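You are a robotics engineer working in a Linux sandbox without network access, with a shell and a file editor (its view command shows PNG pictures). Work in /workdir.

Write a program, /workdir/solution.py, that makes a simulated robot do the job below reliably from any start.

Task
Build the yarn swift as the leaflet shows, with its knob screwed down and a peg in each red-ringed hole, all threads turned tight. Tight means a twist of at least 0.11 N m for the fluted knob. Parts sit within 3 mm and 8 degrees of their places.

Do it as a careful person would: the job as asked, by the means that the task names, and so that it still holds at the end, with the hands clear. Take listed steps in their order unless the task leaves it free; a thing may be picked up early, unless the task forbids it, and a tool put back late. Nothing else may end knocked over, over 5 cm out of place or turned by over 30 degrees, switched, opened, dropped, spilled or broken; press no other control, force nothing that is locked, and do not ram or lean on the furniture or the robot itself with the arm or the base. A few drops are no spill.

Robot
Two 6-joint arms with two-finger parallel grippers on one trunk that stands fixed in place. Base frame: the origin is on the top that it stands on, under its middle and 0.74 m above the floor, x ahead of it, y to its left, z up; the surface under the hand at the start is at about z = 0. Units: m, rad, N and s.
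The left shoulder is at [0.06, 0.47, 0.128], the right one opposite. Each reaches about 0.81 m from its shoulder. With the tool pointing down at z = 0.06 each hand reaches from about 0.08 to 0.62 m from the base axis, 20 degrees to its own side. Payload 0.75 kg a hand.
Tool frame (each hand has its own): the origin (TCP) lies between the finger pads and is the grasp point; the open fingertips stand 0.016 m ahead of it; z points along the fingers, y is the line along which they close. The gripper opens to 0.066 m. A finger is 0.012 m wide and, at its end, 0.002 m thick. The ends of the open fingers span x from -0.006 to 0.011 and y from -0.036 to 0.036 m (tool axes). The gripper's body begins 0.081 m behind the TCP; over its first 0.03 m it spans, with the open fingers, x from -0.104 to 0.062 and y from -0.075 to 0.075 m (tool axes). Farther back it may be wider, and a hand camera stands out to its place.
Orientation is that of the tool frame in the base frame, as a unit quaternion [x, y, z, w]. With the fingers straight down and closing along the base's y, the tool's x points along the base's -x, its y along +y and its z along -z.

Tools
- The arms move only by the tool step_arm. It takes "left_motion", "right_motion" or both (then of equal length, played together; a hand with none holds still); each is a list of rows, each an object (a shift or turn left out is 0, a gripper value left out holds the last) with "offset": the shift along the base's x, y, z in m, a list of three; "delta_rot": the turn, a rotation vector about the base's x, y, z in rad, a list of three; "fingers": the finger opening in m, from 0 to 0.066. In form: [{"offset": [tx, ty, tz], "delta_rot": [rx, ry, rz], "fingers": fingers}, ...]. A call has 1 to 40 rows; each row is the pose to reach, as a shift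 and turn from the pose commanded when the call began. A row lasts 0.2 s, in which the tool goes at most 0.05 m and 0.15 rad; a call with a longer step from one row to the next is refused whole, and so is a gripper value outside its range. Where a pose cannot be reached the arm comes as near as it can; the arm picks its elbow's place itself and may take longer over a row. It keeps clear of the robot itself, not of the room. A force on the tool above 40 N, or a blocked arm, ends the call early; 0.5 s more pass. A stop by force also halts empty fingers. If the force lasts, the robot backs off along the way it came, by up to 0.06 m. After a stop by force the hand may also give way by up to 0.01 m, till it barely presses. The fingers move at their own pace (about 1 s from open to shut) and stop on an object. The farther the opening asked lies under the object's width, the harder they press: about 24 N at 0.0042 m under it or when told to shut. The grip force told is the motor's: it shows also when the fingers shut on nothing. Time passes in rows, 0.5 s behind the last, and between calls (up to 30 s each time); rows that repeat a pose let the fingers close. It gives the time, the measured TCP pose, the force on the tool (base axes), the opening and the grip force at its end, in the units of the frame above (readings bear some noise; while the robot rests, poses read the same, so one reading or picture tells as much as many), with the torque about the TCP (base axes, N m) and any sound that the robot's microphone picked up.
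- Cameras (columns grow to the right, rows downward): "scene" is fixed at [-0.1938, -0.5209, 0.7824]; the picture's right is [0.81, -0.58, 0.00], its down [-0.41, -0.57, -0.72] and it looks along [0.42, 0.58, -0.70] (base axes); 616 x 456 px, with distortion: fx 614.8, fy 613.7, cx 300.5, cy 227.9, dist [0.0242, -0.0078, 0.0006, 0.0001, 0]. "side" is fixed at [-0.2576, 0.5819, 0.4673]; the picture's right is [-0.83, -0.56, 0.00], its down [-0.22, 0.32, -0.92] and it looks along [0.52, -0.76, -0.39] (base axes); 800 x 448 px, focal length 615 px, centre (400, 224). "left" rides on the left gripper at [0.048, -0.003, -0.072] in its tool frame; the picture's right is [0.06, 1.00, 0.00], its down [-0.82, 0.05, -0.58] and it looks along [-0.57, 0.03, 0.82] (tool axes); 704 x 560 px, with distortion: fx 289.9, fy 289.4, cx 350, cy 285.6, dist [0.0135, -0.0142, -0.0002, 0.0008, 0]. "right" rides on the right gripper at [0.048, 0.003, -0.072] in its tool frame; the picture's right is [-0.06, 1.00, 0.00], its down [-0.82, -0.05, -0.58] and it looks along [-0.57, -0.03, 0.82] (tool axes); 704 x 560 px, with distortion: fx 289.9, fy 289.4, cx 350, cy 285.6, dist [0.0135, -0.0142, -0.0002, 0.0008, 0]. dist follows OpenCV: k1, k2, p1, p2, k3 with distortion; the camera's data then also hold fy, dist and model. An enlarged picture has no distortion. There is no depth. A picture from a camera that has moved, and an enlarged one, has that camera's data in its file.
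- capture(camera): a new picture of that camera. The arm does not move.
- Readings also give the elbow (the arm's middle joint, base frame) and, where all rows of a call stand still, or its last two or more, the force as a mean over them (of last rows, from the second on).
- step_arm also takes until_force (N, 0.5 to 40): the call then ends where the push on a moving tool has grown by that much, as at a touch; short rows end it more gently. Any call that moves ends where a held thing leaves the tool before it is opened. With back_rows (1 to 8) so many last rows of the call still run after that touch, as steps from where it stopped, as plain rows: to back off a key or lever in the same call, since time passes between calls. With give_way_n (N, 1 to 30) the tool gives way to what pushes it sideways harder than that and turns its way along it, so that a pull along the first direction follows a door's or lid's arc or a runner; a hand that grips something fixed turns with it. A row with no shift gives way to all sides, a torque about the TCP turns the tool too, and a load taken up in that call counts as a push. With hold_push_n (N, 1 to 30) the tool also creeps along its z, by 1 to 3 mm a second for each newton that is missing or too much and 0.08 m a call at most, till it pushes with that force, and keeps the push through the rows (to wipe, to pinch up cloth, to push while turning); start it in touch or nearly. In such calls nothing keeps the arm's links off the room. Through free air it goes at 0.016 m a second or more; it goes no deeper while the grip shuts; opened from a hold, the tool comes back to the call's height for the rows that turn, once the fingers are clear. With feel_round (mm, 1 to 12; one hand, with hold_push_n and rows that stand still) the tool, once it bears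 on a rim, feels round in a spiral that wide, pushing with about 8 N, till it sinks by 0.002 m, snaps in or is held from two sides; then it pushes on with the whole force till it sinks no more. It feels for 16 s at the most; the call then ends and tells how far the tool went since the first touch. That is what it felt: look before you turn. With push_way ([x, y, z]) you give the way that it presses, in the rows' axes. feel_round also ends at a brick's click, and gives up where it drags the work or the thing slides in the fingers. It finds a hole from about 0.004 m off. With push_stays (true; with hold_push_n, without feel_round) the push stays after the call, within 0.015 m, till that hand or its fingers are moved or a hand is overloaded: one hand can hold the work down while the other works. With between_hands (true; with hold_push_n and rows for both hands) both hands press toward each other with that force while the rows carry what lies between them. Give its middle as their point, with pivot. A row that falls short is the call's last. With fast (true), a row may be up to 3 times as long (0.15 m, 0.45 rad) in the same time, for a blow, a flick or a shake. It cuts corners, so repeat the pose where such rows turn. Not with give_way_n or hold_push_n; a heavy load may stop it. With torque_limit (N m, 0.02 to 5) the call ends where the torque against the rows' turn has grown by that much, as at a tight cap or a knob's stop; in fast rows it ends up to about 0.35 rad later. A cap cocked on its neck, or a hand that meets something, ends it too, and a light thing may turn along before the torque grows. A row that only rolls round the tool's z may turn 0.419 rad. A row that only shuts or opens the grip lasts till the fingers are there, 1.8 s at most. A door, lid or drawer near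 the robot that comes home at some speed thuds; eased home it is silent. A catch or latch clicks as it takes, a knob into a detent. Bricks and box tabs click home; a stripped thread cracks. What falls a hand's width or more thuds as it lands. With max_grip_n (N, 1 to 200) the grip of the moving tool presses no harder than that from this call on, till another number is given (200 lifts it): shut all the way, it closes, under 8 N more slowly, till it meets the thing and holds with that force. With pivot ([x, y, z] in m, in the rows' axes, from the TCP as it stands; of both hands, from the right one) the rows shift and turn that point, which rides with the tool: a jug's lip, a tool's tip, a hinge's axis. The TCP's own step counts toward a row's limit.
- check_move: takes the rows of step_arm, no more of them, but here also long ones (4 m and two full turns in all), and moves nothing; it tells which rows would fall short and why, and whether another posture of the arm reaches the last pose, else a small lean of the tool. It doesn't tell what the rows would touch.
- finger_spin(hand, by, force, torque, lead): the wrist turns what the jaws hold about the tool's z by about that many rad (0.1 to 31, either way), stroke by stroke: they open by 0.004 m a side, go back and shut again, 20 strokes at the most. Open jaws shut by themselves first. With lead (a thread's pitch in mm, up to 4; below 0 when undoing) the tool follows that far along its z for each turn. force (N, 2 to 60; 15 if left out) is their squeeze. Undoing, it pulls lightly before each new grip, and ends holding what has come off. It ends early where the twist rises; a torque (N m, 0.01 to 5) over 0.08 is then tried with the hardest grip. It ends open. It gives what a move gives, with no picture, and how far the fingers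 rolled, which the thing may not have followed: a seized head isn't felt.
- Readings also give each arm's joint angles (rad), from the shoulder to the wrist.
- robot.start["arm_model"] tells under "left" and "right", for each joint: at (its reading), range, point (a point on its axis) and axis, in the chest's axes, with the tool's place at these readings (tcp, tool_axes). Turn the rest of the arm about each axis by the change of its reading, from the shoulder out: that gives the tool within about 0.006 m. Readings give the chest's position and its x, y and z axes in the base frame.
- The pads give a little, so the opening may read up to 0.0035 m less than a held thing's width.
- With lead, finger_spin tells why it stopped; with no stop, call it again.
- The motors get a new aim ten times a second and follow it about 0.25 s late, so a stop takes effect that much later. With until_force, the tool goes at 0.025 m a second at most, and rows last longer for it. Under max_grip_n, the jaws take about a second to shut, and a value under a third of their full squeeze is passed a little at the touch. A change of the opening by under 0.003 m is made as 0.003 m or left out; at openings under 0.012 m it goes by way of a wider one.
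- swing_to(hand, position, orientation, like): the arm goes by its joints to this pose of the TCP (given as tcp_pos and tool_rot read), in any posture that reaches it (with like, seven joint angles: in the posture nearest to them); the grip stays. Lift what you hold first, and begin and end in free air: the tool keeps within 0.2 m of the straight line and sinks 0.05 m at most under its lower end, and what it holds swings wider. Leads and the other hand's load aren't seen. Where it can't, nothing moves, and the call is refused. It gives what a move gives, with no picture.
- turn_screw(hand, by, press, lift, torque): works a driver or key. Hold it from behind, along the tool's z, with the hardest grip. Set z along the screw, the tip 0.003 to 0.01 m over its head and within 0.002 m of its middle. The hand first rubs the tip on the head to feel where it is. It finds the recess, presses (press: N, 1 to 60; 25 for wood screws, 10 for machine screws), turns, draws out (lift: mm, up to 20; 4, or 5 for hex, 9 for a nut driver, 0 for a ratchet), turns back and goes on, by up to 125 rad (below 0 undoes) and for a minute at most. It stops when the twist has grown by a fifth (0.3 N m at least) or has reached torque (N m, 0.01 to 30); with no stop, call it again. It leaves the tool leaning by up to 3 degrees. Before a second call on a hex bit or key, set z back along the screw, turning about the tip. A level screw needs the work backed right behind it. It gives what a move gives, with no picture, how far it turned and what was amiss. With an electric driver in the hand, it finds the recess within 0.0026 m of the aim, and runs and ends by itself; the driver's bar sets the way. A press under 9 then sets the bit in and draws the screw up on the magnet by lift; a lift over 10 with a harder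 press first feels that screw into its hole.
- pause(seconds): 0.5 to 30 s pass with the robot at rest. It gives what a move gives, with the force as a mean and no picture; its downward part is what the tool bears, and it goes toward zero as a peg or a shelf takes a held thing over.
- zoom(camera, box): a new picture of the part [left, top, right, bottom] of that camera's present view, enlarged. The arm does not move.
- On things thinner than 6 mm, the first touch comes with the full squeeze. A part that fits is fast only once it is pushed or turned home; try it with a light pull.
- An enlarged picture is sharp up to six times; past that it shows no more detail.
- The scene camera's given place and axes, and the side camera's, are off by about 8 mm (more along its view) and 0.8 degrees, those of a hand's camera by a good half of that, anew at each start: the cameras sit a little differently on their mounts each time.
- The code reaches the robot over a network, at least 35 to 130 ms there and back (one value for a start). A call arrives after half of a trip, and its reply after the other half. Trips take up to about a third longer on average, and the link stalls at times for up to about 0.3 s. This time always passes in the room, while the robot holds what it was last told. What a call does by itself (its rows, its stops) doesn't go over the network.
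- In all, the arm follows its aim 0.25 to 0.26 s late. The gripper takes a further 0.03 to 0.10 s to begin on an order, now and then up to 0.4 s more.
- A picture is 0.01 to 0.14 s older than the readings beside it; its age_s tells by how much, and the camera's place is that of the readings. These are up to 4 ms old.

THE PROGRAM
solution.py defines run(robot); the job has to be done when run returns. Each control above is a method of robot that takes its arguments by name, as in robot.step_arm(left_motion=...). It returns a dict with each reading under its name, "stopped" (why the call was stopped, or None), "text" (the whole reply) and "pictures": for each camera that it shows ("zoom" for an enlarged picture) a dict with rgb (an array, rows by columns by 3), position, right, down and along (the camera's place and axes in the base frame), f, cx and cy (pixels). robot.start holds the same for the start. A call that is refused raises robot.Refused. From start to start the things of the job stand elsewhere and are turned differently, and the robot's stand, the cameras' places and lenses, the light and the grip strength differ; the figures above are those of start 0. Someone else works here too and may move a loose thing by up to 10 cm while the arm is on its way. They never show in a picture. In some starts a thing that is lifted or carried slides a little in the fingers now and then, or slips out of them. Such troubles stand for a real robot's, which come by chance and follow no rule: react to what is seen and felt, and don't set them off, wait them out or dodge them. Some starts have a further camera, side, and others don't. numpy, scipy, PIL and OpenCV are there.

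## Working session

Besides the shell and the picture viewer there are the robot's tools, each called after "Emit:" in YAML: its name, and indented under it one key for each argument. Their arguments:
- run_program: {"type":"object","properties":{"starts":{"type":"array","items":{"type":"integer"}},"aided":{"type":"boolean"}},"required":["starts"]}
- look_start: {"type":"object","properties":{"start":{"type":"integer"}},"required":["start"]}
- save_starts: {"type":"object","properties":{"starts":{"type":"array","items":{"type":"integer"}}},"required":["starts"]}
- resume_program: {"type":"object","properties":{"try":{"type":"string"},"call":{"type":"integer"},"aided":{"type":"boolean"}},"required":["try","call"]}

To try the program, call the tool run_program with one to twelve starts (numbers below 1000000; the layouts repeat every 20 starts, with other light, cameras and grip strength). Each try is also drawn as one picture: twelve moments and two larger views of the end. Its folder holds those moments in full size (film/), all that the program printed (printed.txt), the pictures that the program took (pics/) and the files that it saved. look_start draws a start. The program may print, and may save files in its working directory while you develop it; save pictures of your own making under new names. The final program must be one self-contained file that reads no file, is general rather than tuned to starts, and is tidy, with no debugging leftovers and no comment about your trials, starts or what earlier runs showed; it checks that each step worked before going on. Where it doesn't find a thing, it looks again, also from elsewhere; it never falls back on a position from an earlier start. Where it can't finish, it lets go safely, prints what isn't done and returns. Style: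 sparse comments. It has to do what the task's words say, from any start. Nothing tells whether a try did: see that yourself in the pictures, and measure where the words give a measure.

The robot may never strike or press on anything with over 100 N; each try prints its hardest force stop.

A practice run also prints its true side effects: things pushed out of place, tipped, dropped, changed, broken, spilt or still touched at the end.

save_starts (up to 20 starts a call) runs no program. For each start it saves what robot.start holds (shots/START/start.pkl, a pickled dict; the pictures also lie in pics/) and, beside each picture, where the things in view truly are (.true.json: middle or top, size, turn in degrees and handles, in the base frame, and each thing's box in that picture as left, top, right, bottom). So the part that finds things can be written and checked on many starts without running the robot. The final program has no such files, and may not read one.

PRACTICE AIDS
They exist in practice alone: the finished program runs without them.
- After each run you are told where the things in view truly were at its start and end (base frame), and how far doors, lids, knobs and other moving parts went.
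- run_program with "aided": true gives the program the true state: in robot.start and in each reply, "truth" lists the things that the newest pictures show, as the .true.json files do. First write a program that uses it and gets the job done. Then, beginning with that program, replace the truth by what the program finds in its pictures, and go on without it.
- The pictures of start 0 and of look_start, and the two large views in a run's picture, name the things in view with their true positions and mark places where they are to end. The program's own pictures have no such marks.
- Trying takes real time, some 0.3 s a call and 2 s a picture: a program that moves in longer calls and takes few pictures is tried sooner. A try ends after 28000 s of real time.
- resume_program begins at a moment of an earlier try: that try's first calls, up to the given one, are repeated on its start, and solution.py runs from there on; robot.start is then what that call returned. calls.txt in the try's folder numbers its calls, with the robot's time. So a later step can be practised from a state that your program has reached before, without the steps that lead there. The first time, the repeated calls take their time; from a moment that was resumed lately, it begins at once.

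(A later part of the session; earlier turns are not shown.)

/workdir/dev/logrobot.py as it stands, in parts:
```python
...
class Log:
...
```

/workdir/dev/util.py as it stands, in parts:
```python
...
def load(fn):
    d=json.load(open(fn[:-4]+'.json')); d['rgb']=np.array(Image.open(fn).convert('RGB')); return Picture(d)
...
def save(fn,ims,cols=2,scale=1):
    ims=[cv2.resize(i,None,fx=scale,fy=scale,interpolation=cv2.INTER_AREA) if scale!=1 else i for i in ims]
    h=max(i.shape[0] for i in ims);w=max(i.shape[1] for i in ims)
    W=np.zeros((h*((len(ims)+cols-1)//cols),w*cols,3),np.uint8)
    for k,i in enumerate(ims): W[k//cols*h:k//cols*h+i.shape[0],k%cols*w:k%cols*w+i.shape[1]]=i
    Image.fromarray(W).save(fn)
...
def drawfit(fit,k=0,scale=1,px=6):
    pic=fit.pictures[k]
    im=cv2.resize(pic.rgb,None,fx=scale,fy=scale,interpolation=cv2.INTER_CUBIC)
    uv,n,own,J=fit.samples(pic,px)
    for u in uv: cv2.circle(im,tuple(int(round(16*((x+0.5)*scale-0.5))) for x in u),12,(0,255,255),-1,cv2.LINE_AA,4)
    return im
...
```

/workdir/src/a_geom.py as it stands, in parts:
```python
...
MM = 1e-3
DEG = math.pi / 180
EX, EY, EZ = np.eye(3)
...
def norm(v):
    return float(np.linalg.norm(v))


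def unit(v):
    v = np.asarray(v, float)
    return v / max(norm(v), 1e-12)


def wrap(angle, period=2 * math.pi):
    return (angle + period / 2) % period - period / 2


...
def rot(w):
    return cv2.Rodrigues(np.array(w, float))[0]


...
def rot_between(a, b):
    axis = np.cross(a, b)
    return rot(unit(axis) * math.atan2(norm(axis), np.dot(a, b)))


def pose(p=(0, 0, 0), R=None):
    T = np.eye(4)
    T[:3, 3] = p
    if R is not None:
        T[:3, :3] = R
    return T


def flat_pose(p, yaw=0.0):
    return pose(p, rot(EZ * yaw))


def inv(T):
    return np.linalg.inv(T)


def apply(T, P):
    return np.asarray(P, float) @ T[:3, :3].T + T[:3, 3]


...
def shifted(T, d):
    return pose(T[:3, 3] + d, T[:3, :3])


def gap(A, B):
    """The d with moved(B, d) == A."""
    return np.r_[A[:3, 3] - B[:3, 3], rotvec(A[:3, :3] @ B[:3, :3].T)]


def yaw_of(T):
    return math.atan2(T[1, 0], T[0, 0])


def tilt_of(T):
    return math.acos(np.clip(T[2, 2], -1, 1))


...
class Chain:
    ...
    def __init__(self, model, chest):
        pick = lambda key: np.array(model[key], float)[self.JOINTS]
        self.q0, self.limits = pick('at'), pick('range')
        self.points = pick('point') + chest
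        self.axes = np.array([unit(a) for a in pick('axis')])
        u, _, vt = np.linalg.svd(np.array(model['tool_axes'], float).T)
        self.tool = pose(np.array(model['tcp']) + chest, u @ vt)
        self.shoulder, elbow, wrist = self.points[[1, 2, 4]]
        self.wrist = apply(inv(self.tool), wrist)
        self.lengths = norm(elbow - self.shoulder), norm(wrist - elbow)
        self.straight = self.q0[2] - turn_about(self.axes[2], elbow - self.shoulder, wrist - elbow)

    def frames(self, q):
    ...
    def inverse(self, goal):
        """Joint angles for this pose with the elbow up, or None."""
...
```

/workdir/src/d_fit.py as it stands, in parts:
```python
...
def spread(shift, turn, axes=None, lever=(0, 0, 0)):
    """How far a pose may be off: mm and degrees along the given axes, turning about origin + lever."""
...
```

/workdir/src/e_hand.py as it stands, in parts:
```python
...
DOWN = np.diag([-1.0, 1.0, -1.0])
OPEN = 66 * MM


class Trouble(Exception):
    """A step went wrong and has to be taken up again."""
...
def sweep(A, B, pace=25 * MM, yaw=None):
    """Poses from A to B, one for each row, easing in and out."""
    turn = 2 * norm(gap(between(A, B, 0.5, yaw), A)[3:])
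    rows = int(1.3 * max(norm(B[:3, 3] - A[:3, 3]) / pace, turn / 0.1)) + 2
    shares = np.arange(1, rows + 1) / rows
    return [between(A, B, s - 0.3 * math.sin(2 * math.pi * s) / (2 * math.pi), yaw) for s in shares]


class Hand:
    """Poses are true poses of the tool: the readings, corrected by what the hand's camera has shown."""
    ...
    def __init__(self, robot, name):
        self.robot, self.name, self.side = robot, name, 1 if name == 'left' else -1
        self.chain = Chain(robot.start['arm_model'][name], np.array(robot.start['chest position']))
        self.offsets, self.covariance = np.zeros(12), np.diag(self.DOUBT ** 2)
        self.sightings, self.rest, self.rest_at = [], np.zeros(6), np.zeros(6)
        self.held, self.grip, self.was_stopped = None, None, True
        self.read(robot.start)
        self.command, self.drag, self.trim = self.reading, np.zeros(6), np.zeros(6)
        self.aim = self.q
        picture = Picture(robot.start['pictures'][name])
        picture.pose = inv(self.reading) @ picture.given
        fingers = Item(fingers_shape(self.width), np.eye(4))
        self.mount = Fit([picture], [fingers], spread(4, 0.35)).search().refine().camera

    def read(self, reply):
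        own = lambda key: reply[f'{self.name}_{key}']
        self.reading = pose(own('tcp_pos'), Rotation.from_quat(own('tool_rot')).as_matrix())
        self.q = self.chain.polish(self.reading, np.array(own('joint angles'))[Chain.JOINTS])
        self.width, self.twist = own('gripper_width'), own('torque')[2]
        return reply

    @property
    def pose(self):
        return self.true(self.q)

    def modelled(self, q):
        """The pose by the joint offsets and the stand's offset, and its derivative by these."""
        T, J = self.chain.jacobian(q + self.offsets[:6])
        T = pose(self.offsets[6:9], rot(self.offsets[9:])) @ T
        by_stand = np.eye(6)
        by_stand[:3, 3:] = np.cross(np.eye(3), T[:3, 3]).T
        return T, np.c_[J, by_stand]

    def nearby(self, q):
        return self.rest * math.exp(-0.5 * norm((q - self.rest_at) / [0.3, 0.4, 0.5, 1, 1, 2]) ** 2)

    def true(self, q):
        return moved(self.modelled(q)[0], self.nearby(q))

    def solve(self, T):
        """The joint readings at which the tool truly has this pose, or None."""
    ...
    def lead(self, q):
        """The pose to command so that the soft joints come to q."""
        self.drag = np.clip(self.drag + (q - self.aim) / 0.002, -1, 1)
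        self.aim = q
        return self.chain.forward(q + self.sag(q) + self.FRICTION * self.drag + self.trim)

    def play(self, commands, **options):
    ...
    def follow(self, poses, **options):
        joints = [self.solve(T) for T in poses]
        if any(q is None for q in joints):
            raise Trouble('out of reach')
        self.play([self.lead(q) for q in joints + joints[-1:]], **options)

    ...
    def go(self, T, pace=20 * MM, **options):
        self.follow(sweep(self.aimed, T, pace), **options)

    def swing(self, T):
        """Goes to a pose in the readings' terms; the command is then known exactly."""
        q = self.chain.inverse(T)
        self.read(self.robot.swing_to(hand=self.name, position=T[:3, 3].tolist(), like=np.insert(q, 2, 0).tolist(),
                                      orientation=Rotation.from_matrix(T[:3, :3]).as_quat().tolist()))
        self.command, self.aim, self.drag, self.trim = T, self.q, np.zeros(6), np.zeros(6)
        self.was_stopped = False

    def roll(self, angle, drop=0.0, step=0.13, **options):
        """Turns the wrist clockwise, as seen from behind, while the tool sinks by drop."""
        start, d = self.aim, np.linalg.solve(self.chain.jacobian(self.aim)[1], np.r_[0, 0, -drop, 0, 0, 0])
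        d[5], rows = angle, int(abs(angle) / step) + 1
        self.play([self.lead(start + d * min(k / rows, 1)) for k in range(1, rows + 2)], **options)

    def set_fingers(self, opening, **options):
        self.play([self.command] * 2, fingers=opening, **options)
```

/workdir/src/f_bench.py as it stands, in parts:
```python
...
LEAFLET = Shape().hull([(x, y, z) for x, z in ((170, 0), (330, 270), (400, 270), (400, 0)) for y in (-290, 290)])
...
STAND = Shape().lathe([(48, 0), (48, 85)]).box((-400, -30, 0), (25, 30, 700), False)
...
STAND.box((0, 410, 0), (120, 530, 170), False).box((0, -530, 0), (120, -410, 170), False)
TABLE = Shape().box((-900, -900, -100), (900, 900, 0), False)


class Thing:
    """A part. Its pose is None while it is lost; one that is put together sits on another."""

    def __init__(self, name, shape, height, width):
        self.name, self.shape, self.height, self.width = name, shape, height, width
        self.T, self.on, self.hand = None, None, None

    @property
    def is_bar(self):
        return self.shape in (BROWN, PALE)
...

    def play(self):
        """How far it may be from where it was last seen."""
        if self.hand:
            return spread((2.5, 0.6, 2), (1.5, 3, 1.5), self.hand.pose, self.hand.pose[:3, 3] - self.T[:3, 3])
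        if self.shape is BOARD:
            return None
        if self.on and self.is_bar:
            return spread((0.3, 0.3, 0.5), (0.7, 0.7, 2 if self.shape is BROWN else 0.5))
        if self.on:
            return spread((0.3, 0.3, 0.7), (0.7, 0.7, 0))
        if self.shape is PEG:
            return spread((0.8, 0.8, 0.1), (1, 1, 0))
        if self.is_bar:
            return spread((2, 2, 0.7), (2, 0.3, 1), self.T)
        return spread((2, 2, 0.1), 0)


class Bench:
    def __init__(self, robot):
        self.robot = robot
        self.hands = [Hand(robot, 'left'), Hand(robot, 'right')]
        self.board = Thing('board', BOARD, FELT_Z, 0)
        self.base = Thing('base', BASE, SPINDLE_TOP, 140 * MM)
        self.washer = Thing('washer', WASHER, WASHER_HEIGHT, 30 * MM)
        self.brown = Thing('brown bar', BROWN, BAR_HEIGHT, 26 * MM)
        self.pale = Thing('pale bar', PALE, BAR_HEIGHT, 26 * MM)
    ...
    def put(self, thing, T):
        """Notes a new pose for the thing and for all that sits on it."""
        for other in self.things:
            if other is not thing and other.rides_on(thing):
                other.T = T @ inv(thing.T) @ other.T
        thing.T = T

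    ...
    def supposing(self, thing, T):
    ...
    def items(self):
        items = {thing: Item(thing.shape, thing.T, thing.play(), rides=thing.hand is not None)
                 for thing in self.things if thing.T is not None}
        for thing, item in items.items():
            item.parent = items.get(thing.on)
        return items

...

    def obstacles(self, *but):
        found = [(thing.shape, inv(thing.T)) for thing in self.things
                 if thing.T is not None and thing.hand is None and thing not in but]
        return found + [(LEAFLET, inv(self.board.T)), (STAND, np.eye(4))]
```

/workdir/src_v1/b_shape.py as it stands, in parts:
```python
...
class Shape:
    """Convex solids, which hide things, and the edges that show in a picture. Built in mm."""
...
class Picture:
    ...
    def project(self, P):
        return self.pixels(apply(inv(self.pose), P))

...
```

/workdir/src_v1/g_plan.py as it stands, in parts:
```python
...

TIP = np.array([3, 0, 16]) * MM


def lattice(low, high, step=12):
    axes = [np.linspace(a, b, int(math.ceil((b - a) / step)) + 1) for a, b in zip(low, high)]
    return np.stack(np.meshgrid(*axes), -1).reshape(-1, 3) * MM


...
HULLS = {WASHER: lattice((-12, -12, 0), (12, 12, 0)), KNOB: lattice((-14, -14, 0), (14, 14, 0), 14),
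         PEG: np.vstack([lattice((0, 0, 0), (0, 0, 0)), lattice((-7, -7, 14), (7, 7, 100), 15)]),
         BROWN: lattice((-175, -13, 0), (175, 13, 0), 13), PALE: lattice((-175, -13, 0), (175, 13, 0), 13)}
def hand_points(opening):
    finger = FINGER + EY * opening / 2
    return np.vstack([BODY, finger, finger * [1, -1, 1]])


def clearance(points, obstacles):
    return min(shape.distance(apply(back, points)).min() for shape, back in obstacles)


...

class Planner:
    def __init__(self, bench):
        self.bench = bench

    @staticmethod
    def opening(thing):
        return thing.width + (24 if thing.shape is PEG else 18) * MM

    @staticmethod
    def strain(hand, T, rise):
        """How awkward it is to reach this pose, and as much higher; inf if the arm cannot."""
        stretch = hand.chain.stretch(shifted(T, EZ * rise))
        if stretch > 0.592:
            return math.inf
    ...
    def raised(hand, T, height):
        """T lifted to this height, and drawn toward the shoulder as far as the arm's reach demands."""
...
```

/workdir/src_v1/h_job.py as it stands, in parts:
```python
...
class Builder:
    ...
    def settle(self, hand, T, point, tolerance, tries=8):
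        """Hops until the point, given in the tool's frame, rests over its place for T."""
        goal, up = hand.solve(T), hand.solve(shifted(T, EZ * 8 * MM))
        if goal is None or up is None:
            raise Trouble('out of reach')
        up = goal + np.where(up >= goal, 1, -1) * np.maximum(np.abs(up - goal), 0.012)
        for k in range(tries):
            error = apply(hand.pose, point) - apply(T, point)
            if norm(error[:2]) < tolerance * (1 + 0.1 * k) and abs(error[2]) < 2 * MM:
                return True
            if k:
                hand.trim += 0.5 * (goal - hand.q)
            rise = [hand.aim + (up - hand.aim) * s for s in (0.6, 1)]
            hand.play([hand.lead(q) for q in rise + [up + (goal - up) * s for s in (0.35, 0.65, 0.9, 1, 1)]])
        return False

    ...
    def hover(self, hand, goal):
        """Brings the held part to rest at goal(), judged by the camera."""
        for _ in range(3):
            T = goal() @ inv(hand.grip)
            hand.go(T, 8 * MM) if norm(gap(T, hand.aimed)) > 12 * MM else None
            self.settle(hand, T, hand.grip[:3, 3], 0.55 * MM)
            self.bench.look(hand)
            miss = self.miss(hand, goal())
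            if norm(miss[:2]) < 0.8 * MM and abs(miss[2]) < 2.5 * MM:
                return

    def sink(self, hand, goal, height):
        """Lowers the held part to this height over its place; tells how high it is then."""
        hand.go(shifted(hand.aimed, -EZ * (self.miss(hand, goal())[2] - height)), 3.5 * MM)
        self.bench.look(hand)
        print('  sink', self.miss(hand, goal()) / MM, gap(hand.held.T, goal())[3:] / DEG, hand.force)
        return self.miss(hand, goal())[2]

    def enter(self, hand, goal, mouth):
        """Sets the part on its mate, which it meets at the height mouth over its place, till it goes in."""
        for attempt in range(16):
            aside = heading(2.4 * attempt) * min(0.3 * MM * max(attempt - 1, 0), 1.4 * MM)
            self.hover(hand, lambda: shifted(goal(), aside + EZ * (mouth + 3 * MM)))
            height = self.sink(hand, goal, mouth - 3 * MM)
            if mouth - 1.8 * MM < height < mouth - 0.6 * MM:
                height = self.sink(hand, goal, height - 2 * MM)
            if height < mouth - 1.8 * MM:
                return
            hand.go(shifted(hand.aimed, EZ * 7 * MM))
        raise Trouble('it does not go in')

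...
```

```bash
cd /workdir && python - <<'E'
s=open('src/e_hand.py').read()
s=s.replace("        d[5], rows = angle, int(abs(angle) / step) + 1\n","        d[5], rows = angle * self.chain.sense, int(abs(angle) / step) + 1\n")
s=s.replace('''    def roll(self, angle''','''    @property
    def rolled(self):
        return self.aim[5] * self.chain.sense

    @property
    def grips(self):
        return abs(self.width - self.held.width + 1.5 * MM) < 4 * MM

    def roll(self, angle''')
open('src/e_hand.py','w').write(s)
s=open('src/a_geom.py').read()
s=s.replace("        self.shoulder, elbow, wrist =","        self.sense = np.sign(self.axes[5] @ self.tool[:3, 2])\n        self.shoulder, elbow, wrist =")
open('src/a_geom.py','w').write(s)
s=open('src/f_bench.py').read()
s=s.replace('''TABLE = Shape().box((-900, -900, -100), (900, 900, 0), False)
''','''TABLE = Shape().box((-900, -900, -100), (900, 900, 0), False)
SLAB, BLOCKS = Shape().box((-165, -260, 0), (165, 260, 9), False), Shape()
BLOCKS.solids = BOARD.solids[1:]
''')
s=s[:s.index("    def obstacles(")]+'''    def obstacles(self, *but):
        found = [(thing.shape, inv(thing.T)) for thing in self.things[1:]
                 if thing.T is not None and thing.hand is None and thing not in but]
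        return found + [(BLOCKS, inv(self.board.T)), (LEAFLET, inv(self.board.T)), (STAND, np.eye(4))]

    def ground(self):
        return [(SLAB, inv(self.board.T)), (TABLE, np.eye(4))]

    def spin(self, angle):
        """The turn about the spindle."""
        return self.base.T @ flat_pose((0, 0, 0), angle) @ inv(self.base.T)
'''
open('src/f_bench.py','w').write(s)

s=open('src/g_plan.py').read()
s=s[:s.index("class Planner:")]+'''Plan = namedtuple('Plan', 'cost hand grip start')
NO_PLAN = Plan(math.inf, None, None, None)


class Planner:
    """A goal is a pair: a function that gives the part's pose from what is known by now, and a cost."""

    def __init__(self, bench):
        self.bench = bench

    @staticmethod
    def opening(thing):
        return thing.width + (24 if thing.shape is PEG else 18) * MM

    @staticmethod
    def strain(hand, T, rise):
        """How awkward it is to reach this pose, and as much higher; inf if the arm cannot."""
        stretch = hand.chain.stretch(shifted(T, EZ * rise))
        if stretch > 0.592 or T[2, 2] > -0.35:
            return math.inf
        low, high = hand.solve(T), hand.solve(shifted(T, EZ * rise))
        if low is None or high is None or abs(low[5]) > 2.8:
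            return math.inf
        return (max(stretch - 0.55, 0) / 0.025) ** 2 + (low[5] / 2.5) ** 2

    def crowding(self, T, opening, obstacles, rise):
        points = apply(T, hand_points(opening))
        if clearance(points, self.bench.ground()) < 0.3 * MM:
            return math.inf
        free = clearance(np.vstack([points, points + EZ * rise / 2]), obstacles)
        return math.inf if free < 3 * MM else (max(16 * MM - free, 0) / (6 * MM)) ** 2

    def best(self, hand, poses, opening, obstacles, rise):
        """The cheapest of these (tool pose, cost) pairs, as (cost, number)."""
        ranked = sorted((self.strain(hand, T, rise) + cost, k) for k, (T, cost) in enumerate(poses))
        best = (math.inf, None)
        for cost, k in ranked:
            if cost >= best[0]:
                break
            best = min(best, (cost + self.crowding(poses[k][0], opening, obstacles, rise), k), key=lambda b: b[0])
        return best

    @staticmethod
    def alike(thing):
        """Turns about the part's own z that leave it as it is."""
        count = 2 if thing.is_bar else 24
        return [flat_pose((0, 0, 0), 2 * math.pi * k / count) for k in range(count)]

    def landing(self, hand, thing, grip, goals, rise):
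        """The cheapest goal for a part held this way, turned to suit the arm: (cost, goal function)."""
        ways = list(product(goals, self.alike(thing)))
        poses = [(goal() @ turn @ grip, cost) for (goal, cost), turn in ways]
        cost, k = self.best(hand, poses, thing.width + 10 * MM, self.bench.obstacles(thing), rise)
        return cost, lambda: ways[k][0][0]() @ ways[k][1]

    def transfer(self, thing, goals, rise, upright=False):
        """The best way to take the part so that it can be brought to one of the goals."""
        obstacles, opening = self.bench.obstacles(thing), self.opening(thing)
        starts = [thing.T @ turn for turn in self.alike(thing)]
        best = NO_PLAN
        for (grip, cost), hand in product(sorted(grips(thing, upright), key=lambda pair: pair[1]), self.bench.hands):
            if cost >= best.cost:
                break
            take, k = self.best(hand, [(T @ grip, 0) for T in starts], opening, obstacles, 50 * MM)
            if cost + take < best.cost:
                plan = Plan(cost + take + self.landing(hand, thing, grip, goals, rise)[0], hand, grip, starts[k])
                best = plan if plan.cost < best.cost else best
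        return best

    def headroom(self, thing, bars):
        """How clear of these bars the part stays when it is lifted straight up."""
        points = apply(thing.T, HULLS[thing.shape])
        column = np.vstack([points + EZ * z for z in np.arange(0, 80, 8) * MM])
        return clearance(column, [(bar.shape, inv(bar.T)) for bar in bars])

    def free_spots(self, thing):
        """Goals where the part can be put down: empty holders for a peg, else bare felt."""
        board, obstacles = self.bench.board.T, self.bench.obstacles(thing)
        if thing.shape is PEG:
            spots = [board @ pose(p) for p in HOLDERS]
            return [(lambda T=T: T, 0) for T in spots if clearance(apply(T, [EZ * 0.06]), obstacles) > 0]
        spots = []
        for x, y, yaw in product(np.arange(-135, 140, 27), np.arange(-216, 220, 27), (0, 90)[:1 + thing.is_bar]):
            T = board @ flat_pose((x * MM, y * MM, FELT_Z), yaw * DEG)
            points = apply(T, HULLS[thing.shape])
            free = clearance(np.vstack([points + EZ * z * MM for z in (8, 50, 70)]), obstacles)
            if free > 14 * MM and np.all(np.abs(apply(inv(board), points)[:, :2]) < (0.19, 0.28)):
                spots.append((lambda T=T: T, (max(45 * MM - free, 0) / 0.015) ** 2))
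        return spots

    def relay(self, thing, goals, rise, upright):
        """A free spot that the part can be moved to, and from there to a goal: (cost, plan, spot)."""
        middle = (thing.T[:3, 3] + 2 * goals[0][0]()[:3, 3]) / 3
        spots = sorted(self.free_spots(thing), key=lambda spot: spot[1] + (norm(spot[0]()[:3, 3] - middle) / 0.08) ** 2)
        best = (math.inf, NO_PLAN, None)
        for k, spot in enumerate(spots[:40]):
            if k > 7 and best[0] < math.inf:
                break
            with self.bench.supposing(thing, spot[0]()):
                onward = self.transfer(thing, goals, rise, upright).cost
            if onward < best[0]:
                plan = self.transfer(thing, [spot], 30 * MM)
                best = min(best, (onward + plan.cost, plan, spot), key=lambda b: b[0])
        return best

    def turning(self, bars, angle):
        """How best to lead the mounted bars round between loose fingers: (cost, hand, tool poses)."""
        bench, best = self.bench, (math.inf, None, None)
        shares = np.linspace(0, 1, int(abs(angle) / (3 * DEG)) + 2)
        for tilt, bar, radius, flip, hand in product((0, 20, -20, 35), bars, (-90, 90, -155, 155), (0, math.pi), bench.hands):
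            R = rot(-EY * tilt * DEG) @ DOWN
            T = bar.T @ flat_pose((radius * MM, 0, 0), flip) @ pose(EZ * 4 * MM - R @ TIP, R)
            poses = [bench.spin(angle * s) @ T for s in shares]
            cost = (tilt / 25) ** 2 + max(self.strain(hand, P, 50 * MM) for P in poses[::4] + poses[-1:])
            if cost < best[0] and abs(hand.solve(poses[0])[5] - hand.solve(poses[-1])[5]) < abs(angle) + 1.5:
                for s in (0, 0.5, 1):
                    with bench.supposing(bench.brown, bench.spin(angle * s) @ bench.brown.T):
                        cost += self.crowding(bench.spin(angle * s) @ T, 44 * MM, bench.obstacles(bar), 40 * MM)
                best = min(best, (cost, hand, poses), key=lambda b: b[0])
        return best

    def route(self, hand, goal, opening=0.0):
        """Tool poses that lead clear of everything to the goal: up, across and down."""
        start, grip = hand.aimed, hand.grip if hand.held else np.eye(4)
        q0, q1 = hand.aim, hand.solve(goal)
        if q1 is None:
            raise Trouble('out of reach')
        points = hand_points(max(hand.width, opening))
        if hand.held:
            points = np.vstack([points, apply(grip, HULLS[hand.held.shape])])
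        obstacles = self.bench.obstacles() + self.bench.ground()
        free = lambda T: clearance(apply(T, points), obstacles)
        turn = goal[:3, :3] @ start[:3, :3].T
        by_joints = (q1[0] - q0[0]) * hand.chain.axes[0, 2] + (q1[5] - q0[5]) * (hand.chain.frames(q0)[2][5, 2])
        yaw = by_joints + wrap(math.atan2(turn[1, 0] - turn[0, 1], turn[0, 0] + turn[1, 1]) - by_joints)
        aside = np.cross(EZ, unit(goal[:3, 3] - start[:3, 3]))
        ways = product(np.arange(min(start[2, 3], goal[2, 3]), 0.27, 0.015), (0, -0.05, 0.05, -0.11, 0.11))
        best = (4 * MM, None)
        for height, bend in sorted(ways, key=lambda way: way[0] + 0.7 * abs(way[1])):
            A, B = (self.raised(hand, T, height) for T in (start, goal))
            if min(free(A), free(B)) <= best[0]:
                continue
            across = [A] + [T @ inv(grip) for T in sweep(A @ grip, B @ grip, 18 * MM if bend else 25 * MM, yaw)]
            across = [shifted(T, aside * bend * math.sin(math.pi * k / (len(across) - 1)) ** 2) for k, T in enumerate(across)]
            margin = min(map(free, across))
            if margin <= best[0] or any(norm(gap(a, b)[:3]) > 45 * MM for a, b in zip(across, across[1:])):
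                continue
            joints = [hand.solve(T) for T in across]
            if any(q is None for q in joints) or np.abs(np.diff(joints, axis=0)).max() > 0.5:
                continue
            if all(min(map(free, sweep(end, top, 8 * MM))) > min(free(end) - MM, 4 * MM) for end, top in ((start, A), (goal, B))):
                up, down = (sweep(a, b, 20 * MM) if norm(gap(a, b)) > MM else [] for a, b in ((start, A), (B, goal)))
                best = (margin, up + across + [B] + down)
                if margin > 14 * MM:
                    break
        if best[1] is None:
            raise Trouble('no free way')
        return best[1]

'''+s[s.index("    @staticmethod\n    def raised"):]
open('src/g_plan.py','w').write(s)
E
cat > src/h_work.py <<'E'
from g_plan import *

# ---------------------------------------------------------------- handling one part


class Worker:
    def __init__(self, robot):
        self.robot, self.bench = robot, Bench(robot)
        self.planner = Planner(self.bench)

    def note(self, *words):
        pass

    @staticmethod
    def parked(hand):
        return pose([0.28, 0.52 * hand.side, 0.23], DOWN)

    def travel(self, hand, T, **options):
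        for other in self.bench.hands:
            if other is not hand:
                self.park(other)
        self.move(hand, T, **options)

    def move(self, hand, T, **options):
        if hand.was_stopped:
            hand.swing(hand.lead(hand.aim))
        hand.trim = np.zeros(6)
        hand.follow(self.planner.route(hand, T, options.get('fingers', 0.0)), **options)

    def park(self, hand):
        if norm(hand.reading[:3, 3] - self.parked(hand)[:3, 3]) > 0.03:
            self.move(hand, hand.true(hand.chain.inverse(self.parked(hand))))
            hand.swing(self.parked(hand))

    def withdraw(self, hand, distance=45 * MM):
        """Backs out along the fingers, or straight up with a part."""
        T = hand.aimed
        for d in np.arange(distance, 0, -5 * MM):
            back = shifted(T, (EZ if hand.held else -T[:3, 2]) * d)
            if hand.solve(back) is not None:
                return hand.go(back, 10 * MM)

    def confirm(self, hand, thing):
        """Looks, and makes sure that the thing, and what the hand holds, are about where they were."""
        bench, before = self.bench, thing.T
        items = bench.look(hand, thing)
        for doubtful in {thing, hand.held or thing}:
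            if not items[doubtful].found:
                items = bench.look(hand, doubtful, doubtful.play(wide=True), bench.picture)
            if not items[doubtful].found:
                doubtful.lost = not doubtful.hand
                raise Trouble(f'the {doubtful.name} is not where it was')
        return norm(thing.T[:3, 3] - before[:3, 3])

    def settle(self, hand, T, point, tolerance, tries=8):
        """Hops until the point, given in the tool's frame, rests over its place for T."""
        goal, up = hand.solve(T), hand.solve(shifted(T, EZ * 8 * MM))
        if goal is None or up is None:
            raise Trouble('out of reach')
        up = goal + np.where(up >= goal, 1, -1) * np.maximum(np.abs(up - goal), 0.012)
        for k in range(tries):
            error = apply(hand.pose, point) - apply(T, point)
            if norm(error[:2]) < tolerance * (1 + 0.1 * k) and abs(error[2]) < 2 * MM:
                return
            if k:
                hand.trim += 0.5 * (goal - hand.q)
            rise = [hand.aim + (up - hand.aim) * s for s in (0.6, 1)]
            hand.play([hand.lead(q) for q in rise + [up + (goal - up) * s for s in (0.35, 0.65, 0.9, 1, 1)]])

    def straddle(self, hand, thing, grip, opening):
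        """Brings the open fingers down round the thing, to the tool pose grip in its frame."""
        target = lambda: thing.T @ grip
        top = apply(thing.T, np.vstack([HULLS[thing.shape], EZ * thing.height]))[:, 2].max() if not thing.is_bar else \
            apply(thing.T, [grip[0, 3], 0, thing.height])[2]
        over = top + 10 * MM - apply(target(), TIP)[2]
        self.travel(hand, self.planner.raised(hand, target(), target()[2, 3] + over + 25 * MM), fingers=opening)
        if self.confirm(hand, thing) > 12 * MM:
            raise Trouble(f'the {thing.name} has been moved')
        hand.go(shifted(target(), EZ * over))
        self.confirm(hand, thing)
        self.settle(hand, shifted(target(), EZ * over), TIP, MM)
        hand.go(target(), 6 * MM)
        for _ in range(3):
            high = hand.pose[2, 3] - target()[2, 3]
            if high > 0.8 * MM:
                hand.go(shifted(hand.aimed, -EZ * min(high, 3 * MM)), 2 * MM)

    def take(self, thing, plan):
        hand, turn = plan.hand, inv(thing.T) @ plan.start
        self.note('take', thing, plan)
        self.straddle(hand, thing, turn @ plan.grip, self.planner.opening(thing))
        hand.set_fingers(0.0)
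        thing.T = thing.T @ turn
        hand.held, hand.grip, thing.hand, thing.on = thing, inv(hand.pose) @ thing.T, hand, None
        if not hand.grips:
            raise Trouble(f'the fingers have missed the {thing.name}')
        self.withdraw(hand, 25 * MM)
        self.confirm(hand, thing)

    def carry(self, hand, goals, height):
        """Carries the held part to this height over the handiest goal, which it returns."""
        cost, goal = self.planner.landing(hand, hand.held, inv(hand.grip), goals, height + 5 * MM)
        if cost == math.inf:
            raise Trouble(f'the {hand.held.name} cannot be put in place as it is held')
        self.travel(hand, shifted(goal(), EZ * height) @ inv(hand.grip))
        return goal

    def miss(self, hand, goal):
        return hand.held.T[:3, 3] - goal[:3, 3]

    def hover(self, hand, goal, mate):
        """Brings the held part to rest at goal(), judged by the camera."""
        for _ in range(3):
            T = goal() @ inv(hand.grip)
            if norm(gap(T, hand.aimed)) > 12 * MM:
                hand.go(T, 8 * MM)
            self.settle(hand, T, hand.grip[:3, 3], 0.55 * MM)
            self.confirm(hand, mate)
            miss = self.miss(hand, goal())
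            if norm(miss[:2]) < 0.8 * MM and abs(miss[2]) < 2.5 * MM:
                return

    def sink(self, hand, goal, height):
        """Lowers the held part to this height over its place; tells how high it is then."""
        hand.go(shifted(hand.aimed, -EZ * (self.miss(hand, goal())[2] - height)), 3.5 * MM)
        self.bench.look(hand)
        self.note('sink', self.miss(hand, goal()))
        return self.miss(hand, goal())[2]

    def enter(self, hand, goal, mouth, mate):
        """Sets the part on its mate, which it meets at the height mouth over its place, till it goes in."""
        spots = lattice((-3, -3, 0), (3, 3, 0), 0.3)
        near = lambda offsets: np.exp(-(np.linalg.norm(offsets[..., :2], axis=-1) / MM) ** 4)
        belief = (1 + (spots ** 2).sum(1) / (1.6 * MM) ** 2) ** -3
        for _ in range(20):
            aside = spots[np.argmax(near(spots[:, None] - spots) @ belief)]
            self.hover(hand, lambda: shifted(goal(), aside + EZ * (mouth + 3 * MM)), mate)
            height = self.sink(hand, goal, mouth - 3 * MM)
            if mouth - 2.2 * MM < height < mouth - 0.6 * MM:
                height = self.sink(hand, goal, height - 2.5 * MM)
            if height < mouth - 2.2 * MM:
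                return
            belief *= 1 - 0.8 * near(spots - self.miss(hand, goal()))
            hand.go(shifted(hand.aimed, EZ * 7 * MM))
        raise Trouble(f'the {hand.held.name} does not go in')

    def lower(self, hand, goal, height):
        """Lowers the part in short steps, down to this height or till it stalls; tells how high it is then."""
        now = self.miss(hand, goal())[2]
        while now > height + 1.5 * MM:
            step = min(now - height, 12 * MM if now - height > 15 * MM else 5 * MM)
            before, now = now, self.sink(hand, goal, now - step)
            if before - now < 0.4 * step:
                break
        return now

    def let_go(self, hand, slack):
        thing = hand.held
        thing.T = hand.pose @ hand.grip
        hand.set_fingers(min(thing.width + slack, OPEN))
        hand.held = thing.hand = None

    def put_down(self, hand, spots=None):
        thing = hand.held
        goal = self.carry(hand, spots or self.planner.free_spots(thing), 28 * MM)
        self.bench.look(hand)
        if thing.shape is PEG:
            self.enter(hand, goal, STUB, thing)
        self.lower(hand, goal, -MM)
        self.let_go(hand, 14 * MM)
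        thing.T = flat_pose([*thing.T[:2, 3], goal()[2, 3]], yaw_of(thing.T))
        self.withdraw(hand)
E
python - <<'E'
s=open('/workdir/src/f_bench.py').read()
s=s.replace('''    """A part. Its pose is None while it is lost; one that is put together sits on another."""''','''    """A part of the kit. Once it is built in, it sits on another one."""''')
s=s.replace("self.T, self.on, self.hand = None, None, None","self.T, self.lost, self.on, self.hand = None, True, None, None")
a=s.index("    def play(self):"); b=s.index("class Bench:")
s=s[:a]+'''    def play(self, wide=False):
        """How far it may be from where it was last seen."""
        k = 4 if wide else 1
        if self.hand:
            tool = self.hand.pose
            return spread((2.5 * k, 0.6, 2 * k), (1.5, 3 * k, 1.5 * k), tool, apply(tool, TIP) - self.T[:3, 3])
        if self.shape is BOARD:
            return None
        if self.on and self.is_bar:
            return spread((0.3, 0.3, 0.5), (0.7, 0.7, 2 * k if self.shape is BROWN else 0.5))
        if self.on:
            return spread((0.3, 0.3, 0.7 * k), (0.7, 0.7, 0))
        if self.shape is PEG:
            return spread((0.8 * k, 0.8 * k, 0.1), (1, 1, 0))
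        if self.is_bar:
            return spread((2 * k, 2 * k, 0.7 * k), (2 * k, 0.3 * k, k), self.T)
        return spread((2 * k, 2 * k, 0.1), 0)


'''+s[b:]
s=s.replace("for thing in self.things if thing.T is not None}","for thing in self.things if not thing.lost}")
s=s.replace("if thing.T is not None and thing.hand is None and thing not in but]","if thing.T is not None and not thing.hand and thing not in but]")
open('/workdir/src/f_bench.py','w').write(s)
s=open('/workdir/src/g_plan.py').read()
s=s.replace("TIP = np.array([3, 0, 16]) * MM\n\n\n","\n")
open('/workdir/src/g_plan.py','w').write(s)
s=open('/workdir/src/e_hand.py').read()
s=s.replace("OPEN = 66 * MM\n","OPEN = 66 * MM\nTIP = np.array([3, 0, 16]) * MM\n")
open('/workdir/src/e_hand.py','w').write(s)
E
git -C /workdir status >/dev/null 2>&1; rm src/h_job.py
cat > src/j_job.py <<'E'
from i_find import *

# ---------------------------------------------------------------- the job

BAR_SEAT = HUB_TOP + WASHER_HEIGHT
KNOB_SEAT = BAR_SEAT + BAR_HEIGHT
PITCH, STROKE = 1.25 * MM, 2.6


class Builder(Finder):
    def __init__(self, robot):
        super().__init__(robot)
        self.tight, self.idle_twists = False, []

    @property
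    def mounted(self):
        return [bar for bar in (self.bench.brown, self.bench.pale) if bar.on]

    def on_spindle(self, height, yaw=0.0):
        return flat_pose(self.bench.base.T[:3, 3] + EZ * height, yaw)

    def turn_cross(self, angle):
        bench = self.bench
        _, hand, poses = self.planner.turning(self.mounted, angle)
        if hand is None:
            raise Trouble('the cross cannot be turned')
        self.note('turn', angle)
        bar = min(self.mounted, key=lambda bar: abs(apply(inv(bar.T) @ poses[0], TIP)[1]))
        self.straddle(hand, bar, inv(bar.T) @ poses[0], 44 * MM)
        hand.set_fingers(bar.width + 4 * MM)
        start = hand.aimed
        hand.follow([bench.spin(angle * s) @ start for s in np.r_[np.linspace(0, 1, len(poses)), [1] * 4]])
        bench.put(bench.brown, bench.spin(angle) @ bench.brown.T)
        hand.set_fingers(44 * MM)
        self.withdraw(hand)
        self.confirm(hand, bench.brown)

    def turn_till(self, rate, enough):
        """Turns the cross as little as it takes for rate() to fall under enough, or else to its lowest."""
        bench, rated = self.bench, []
        for angle in [0] + [side * k * 15 * DEG for k in range(1, 7) for side in (1, -1)] * len(self.mounted[:1]):
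            with bench.supposing(bench.brown, bench.spin(angle) @ bench.brown.T):
                rated.append((rate() + 0.2 * enough * bool(angle), angle))
            if rated[-1][0] < enough:
                break
        if min(rated)[1] and min(rated)[0] < math.inf:
            self.turn_cross(min(rated)[1])

    def fetch(self, thing, goals, mouth, upright=False):
        """Brings the part to a little over its mate, if need be by way of a handier spot."""
        planner, height = self.planner, mouth + 12 * MM
        if not thing.hand:
            if self.mounted and thing.T[2, 3] < 40 * MM:
                self.turn_till(lambda: 30 * MM / max(planner.headroom(thing, self.mounted), MM), 2.0)
            transfer = lambda: planner.transfer(thing, goals, height + 5 * MM, upright)
            if transfer().cost > 12:
                self.turn_till(lambda: transfer().cost, 12)
            if transfer().cost > 18:
                cost, plan, spot = planner.relay(thing, goals, height + 5 * MM, upright)
                if cost < transfer().cost:
                    self.take(thing, plan)
                    self.put_down(plan.hand, [spot])
            if transfer().cost == math.inf:
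                raise Trouble(f'the {thing.name} is out of reach')
            self.take(thing, transfer())
        return thing.hand, self.carry(thing.hand, goals, height)

    def height_of(self, hand, thing, goal):
        """Looks how high over its place a part has come to rest."""
        thing.T = shifted(goal(), EZ * np.clip(thing.T[2, 3] - goal()[2, 3], 0, 0.03) / 2)
        if not self.bench.look(hand, thing, spread((0.3, 0.3, 7), (2, 2, 2 * thing.is_bar)))[thing].found:
            thing.on, thing.lost = None, True
            raise Trouble(f'the {thing.name} is not where it was left')
        self.note('rests', thing.T[:3, 3] - goal()[:3, 3])
        return thing.T[2, 3] - goal()[2, 3]

    def leave(self, hand, goal, mate):
        """Lets the part slide home between loose fingers, shaking it if it hangs, and checks that it has."""
        thing = hand.held
        self.let_go(hand, 4 * MM)
        thing.on = mate
        for reach in (4, 4, 6, 6):
            if self.height_of(hand, thing, goal) < 2.5 * MM:
                break
            T = hand.aimed
            hand.follow([shifted(T, T[:3, 1] * reach * MM * s) for s in (0.5, 1, 1, 0, -1, -1, -0.5, 0, 0)])
        hand.set_fingers(thing.width + (22 if thing.shape is PEG else 12) * MM)
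        self.withdraw(hand)
        if self.height_of(hand, thing, goal) > 2.5 * MM:
            thing.on = None
            raise Trouble(f'the {thing.name} has not gone home')

    def fit_washer(self):
        base, mouth = self.bench.base, SPINDLE_TOP - HUB_TOP
        hand, goal = self.fetch(self.bench.washer, [(lambda: self.on_spindle(HUB_TOP), 0)], mouth)
        self.confirm(hand, base)
        self.enter(hand, goal, mouth, base)
        self.lower(hand, goal, MM)
        self.leave(hand, goal, base)

    def fit_brown(self):
        bench, mouth = self.bench, SPINDLE_TOP - BAR_SEAT
        goals = []
        for yaw in np.arange(12) * 15 * DEG:
            with bench.supposing(bench.brown, self.on_spindle(BAR_SEAT, yaw)):
                crossed = [(lambda: self.on_spindle(BAR_SEAT, yaw + math.pi / 2), 0)]
                covered = [self.planner.headroom(part, [bench.brown]) < 16 * MM for part in (bench.pale, bench.knob)]
                cost = 12 if covered[0] else min(self.planner.transfer(bench.pale, crossed, 40 * MM).cost, 12)
            goals.append((lambda yaw=yaw: self.on_spindle(BAR_SEAT, yaw), cost + 4 * covered[1]))
        hand, goal = self.fetch(bench.brown, goals, mouth)
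        self.confirm(hand, bench.base)
        self.enter(hand, goal, mouth, bench.base)
        self.lower(hand, goal, mouth - 12 * MM)
        self.leave(hand, goal, bench.base)

    def fit_pale(self):
        bench, mouth = self.bench, SPINDLE_TOP - BAR_SEAT - BAR_HEIGHT / 2
        crossed = lambda: self.on_spindle(BAR_SEAT, yaw_of(bench.brown.T) + math.pi / 2)
        hand, goal = self.fetch(bench.pale, [(crossed, 0)], mouth)
        self.confirm(hand, bench.base)
        self.confirm(hand, bench.brown)
        self.enter(hand, goal, mouth, bench.base)
        self.lower(hand, goal, mouth - 12 * MM)
        self.leave(hand, goal, bench.brown)

    def fit_knob(self):
        bench, mouth = self.bench, SPINDLE_TOP - KNOB_SEAT
        hand, goal = self.fetch(bench.knob, [(lambda: self.on_spindle(KNOB_SEAT), 0)], mouth, upright=True)
        self.confirm(hand, bench.base)
        if norm(hand.grip[:2, 3]) > 2.5 * MM or tilt_of(hand.grip @ pose(R=DOWN)) > 5 * DEG:
            self.put_down(hand)
            raise Trouble('the knob sits askew in the fingers')
        self.enter(hand, goal, mouth, bench.base)
        self.stroke(hand, False)
        self.confirm(hand, bench.base)
        if self.miss(hand, goal())[2] > mouth - 2 * MM:
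            raise Trouble('the knob has not caught the thread')
        self.let_go(hand, 11 * MM)
        bench.knob.on = bench.base
        self.screw_down(hand)

    def stroke(self, hand, near):
        """Turns the gripped knob as far as the wrist goes; tells whether it has met resistance."""
        angle = STROKE - hand.rolled
        try:
            hand.roll(angle, PITCH * angle / (2 * math.pi), 0.07 if near else 0.13, torque_limit=0.1 if near else 0.25)
        except Trouble as stop:
            if 'torque' not in str(stop):
                raise
            return True
        if not near:
            self.idle_twists.append(hand.twist)
        return hand.twist > np.median(self.idle_twists or [0.08]) + 0.05

    def snug(self, hand):
        """Turns on by small steps until the twist, less the wrist's friction, is well over what is asked."""
        idle, firm, twist = np.median(self.idle_twists or [0.08]), 0, 0.1
        while hand.rolled < 2.9:
            hand.roll(0.025 if twist > 0.05 else 0.07)
            twist = hand.twist - idle
            firm += twist > 0.12
            self.note('twist', twist)
            if twist > 0.21 and firm > 1 or twist > 0.3 or firm > 16:
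                return True
        return False

    def screw_down(self, hand=None):
        knob, seat = self.bench.knob, lambda: self.on_spindle(KNOB_SEAT)
        if hand is None:
            plan = self.planner.transfer(knob, [(lambda: knob.T, 0)], 10 * MM, upright=True)
            if plan.hand is None:
                raise Trouble('the knob is out of reach')
            hand = plan.hand
            self.straddle(hand, knob, inv(knob.T) @ plan.start @ plan.grip, knob.width + 14 * MM)
        for _ in range(16):
            hand.roll(-STROKE - hand.rolled)
            knob.T = shifted(seat(), EZ * (knob.T[2, 3] - seat()[2, 3] - 0.5 * MM))
            if not self.bench.look(hand, knob, spread((0.3, 0.3, 2), (1, 1, 0)))[knob].found:
                self.confirm(hand, knob)
            height = knob.T[2, 3] - seat()[2, 3]
            self.note('knob', height)
            upright = rot_between(hand.pose[:3, 2], -EZ) @ hand.pose[:3, :3]
            self.settle(hand, pose(seat()[:3, 3] + EZ * (height + 21 * MM), upright), np.zeros(3), 0.6 * MM)
            hand.set_fingers(0.0)
            near = height < 4.4 * MM
            self.tight = self.stroke(hand, near) and near and self.snug(hand)
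            hand.set_fingers(knob.width + 11 * MM)
            if self.tight:
                return self.withdraw(hand)
        raise Trouble('the knob does not tighten')

    def hole(self, bar, end):
        return flat_pose(apply(bar.T, [end * RING_AT, 0, BAR_HEIGHT - STUB]))

    def fit_peg(self):
        bench = self.bench
        pegs = [peg for peg in bench.pegs if peg.hand] or [peg for peg in bench.pegs if not peg.on]
        holes = [(bar, end) for bar in self.mounted for end in (-1, 1)
                 if not any(peg.on and norm(gap(peg.T, self.hole(bar, end))[:2]) < 0.02 for peg in bench.pegs)]
        goals = [(lambda hole=hole: self.hole(*hole), 0) for hole in holes]
        peg = pegs[0]
        if not peg.hand:
            costs = np.array([[min(self.planner.transfer(peg, [goal], 30 * MM).cost, 20) for goal in goals] for peg in pegs])
            order = min(permutations(range(len(pegs))), key=lambda order: costs[range(len(pegs)), order].sum())
            hardest = np.argmax([cost if cost < 20 else -1 for cost in costs[range(len(pegs)), order]])
            peg, goals = pegs[hardest], [goals[order[hardest]]]
        hand, goal = self.fetch(peg, goals, STUB)
        bar = min(holes, key=lambda hole: norm(self.hole(*hole)[:3, 3] - goal()[:3, 3]))[0]
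        self.confirm(hand, bar)
        self.enter(hand, goal, STUB, bar)
        if self.lower(hand, goal, 0.0) > 6 * MM:
            raise Trouble('the peg does not go in')
        self.leave(hand, goal, bar)

    def remaining(self):
        """The steps still to do, in the leaflet's order, each with its words."""
        bench = self.bench
        steps = [(bench.washer.on, self.fit_washer, 'washer on the spindle'),
                 (bench.brown.on, self.fit_brown, 'brown bar on the washer'),
                 (bench.pale.on, self.fit_pale, 'pale bar across the brown one'),
                 (bench.knob.on, self.fit_knob, 'knob on the thread'),
                 (self.tight, self.screw_down, 'knob turned tight')]
        steps += [(peg.on, self.fit_peg, 'a peg in a red-ringed hole') for peg in bench.pegs]
        return [(step, words) for done, step, words in steps if not done]

    def recover(self):
        """After a trouble: notes what has left the fingers, and gets the hands clear."""
        for hand in self.bench.hands:
            if hand.held and not hand.grips:
                hand.held.T, hand.held.lost = hand.pose @ hand.grip, True
                hand.held.hand = hand.held = None
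            if hand.pose[2, 3] < 0.18:
                if not hand.held:
                    hand.set_fingers(min(max(hand.width + 8 * MM, 30 * MM), OPEN))
                self.withdraw(hand)

    def build(self):
        troubles = 0
        while troubles < 14:
            try:
                if troubles:
                    self.recover()
                self.locate()
                while self.remaining():
                    self.remaining()[0][0]()
                for hand in self.bench.hands:
                    self.park(hand)
                return
            except (Trouble, self.robot.Refused) as trouble:
                print('trouble:', trouble)
                troubles += 1
E
cat > src/i_find.py <<'E'
from h_work import *

# ---------------------------------------------------------------- finding the parts


class Finder(Worker):
    def viewpoints(self, hand):
        board = self.bench.board.T[:3, 3]
        for offset, turn in (((-0.04, 0.20), -0.9), ((-0.06, 0.09), -0.5)):
            p = np.array([board[0] + offset[0], hand.side * offset[1] + board[1] * 0.5, 0.21])
            yield pose(p, rot(EZ * turn * hand.side) @ rot(-EY * 0.25) @ DOWN)
E
cat > dev/harness.py <<'E'
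from util import *
from logrobot import Log
import j_job as J, traceback
from j_job import *
NAMES={'swift base':'base','thick bearing washer':'washer','brown swift arm':'brown','pale swift arm':'pale','fluted knob':'knob','green felt board':'board'}
def truth_world(b,things,only=None):
    for t in things:
        n=NAMES.get(t['name'])
        if n and (only is None or getattr(b,n) in only):
            th=getattr(b,n); c=np.array(t['centre']); yaw=t['yaw']*DEG
            if n=='board': T=flat_pose([c[0],c[1],0],wrap(yaw+90*DEG,math.pi))
            else: T=flat_pose([c[0],c[1],c[2]-th.height/2],yaw*th.is_bar)
            b.put(th,T); th.lost=False
    if only is None:
        for p,h in zip(b.pegs,HOLDERS): p.T=b.board.T@pose(h); p.lost=False
def tr(r,*names):
    return [(t['name'].split()[-2][:4],(np.array(t['centre'])*1000).round().astype(int).tolist(),round(t['yaw']),t['tilt']) for t in r.get('truth',[]) if any(n in t['name'] for n in names)]
def aided_locate(self):
    b=self.bench; robot=self.robot
    if b.board.lost:
        for h in b.hands: h.swing(self.parked(h))
        pic=Picture(robot.capture(camera='scene')['pictures']['scene'])
        truth_world(b,robot.start['truth'])
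        uv=pic.project(apply(b.board.T,[(x,y,z) for x in(-.24,.2) for y in(-.38,.38) for z in (0,.05)]))
        lo=np.clip(uv.min(0),0,[pic.width,pic.height]); hi=np.clip(uv.max(0),0,[pic.width,pic.height])
        robot.zoom(camera='scene',box=[int(v) for v in (*lo,*hi)])
        if 'side' in robot.start['pictures']: robot.capture(camera='side')
        for h in b.hands:
            for T in self.viewpoints(h): self.travel(h,T); b.look(h)
    lost=[t for t in b.things if t.lost]
    if lost:
        for h in b.hands: self.park(h)
        r=robot.capture(camera='scene'); truth_world(b,r['truth'],lost)
        print('relocated',[t.name for t in lost],tr(r,*[t.name.split()[0] for t in lost]))
        if any(t.lost for t in lost): raise SystemExit
COUNT=[0]; LINE=[]
def flush():
    if LINE: print(' '.join(LINE)); LINE.clear()
def note(self,kind,*a):
    if kind=='take':
        flush(); t,p=a; LINE.append('%s %s c%.0f t%.0f @%d:'%(t.name.split()[0],p.hand.name[0],p.cost,tilt_of(p.grip@pose(R=DOWN))/DEG,len(self.robot.L)-1))
    elif kind=='sink': LINE.append('%.0f'%(a[0][2]/MM))
    elif kind=='rests': LINE.append('r%.0f'%(a[0][2]/MM))
    elif kind=='knob': LINE.append('k%.1f'%(a[0]/MM))
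    elif kind=='twist': LINE.append('~%.0f'%(a[0]*100))
    elif kind=='turn': LINE.append('TURN%.0f'%(a[0]/DEG))
    else: LINE.append(kind+' '+' '.join(map(str,a)))
def watch():
    old=Bench.look; f=open('looks.txt','w')
    def look(self,hand,focus=None,*a,**k):
        before=hand.pose
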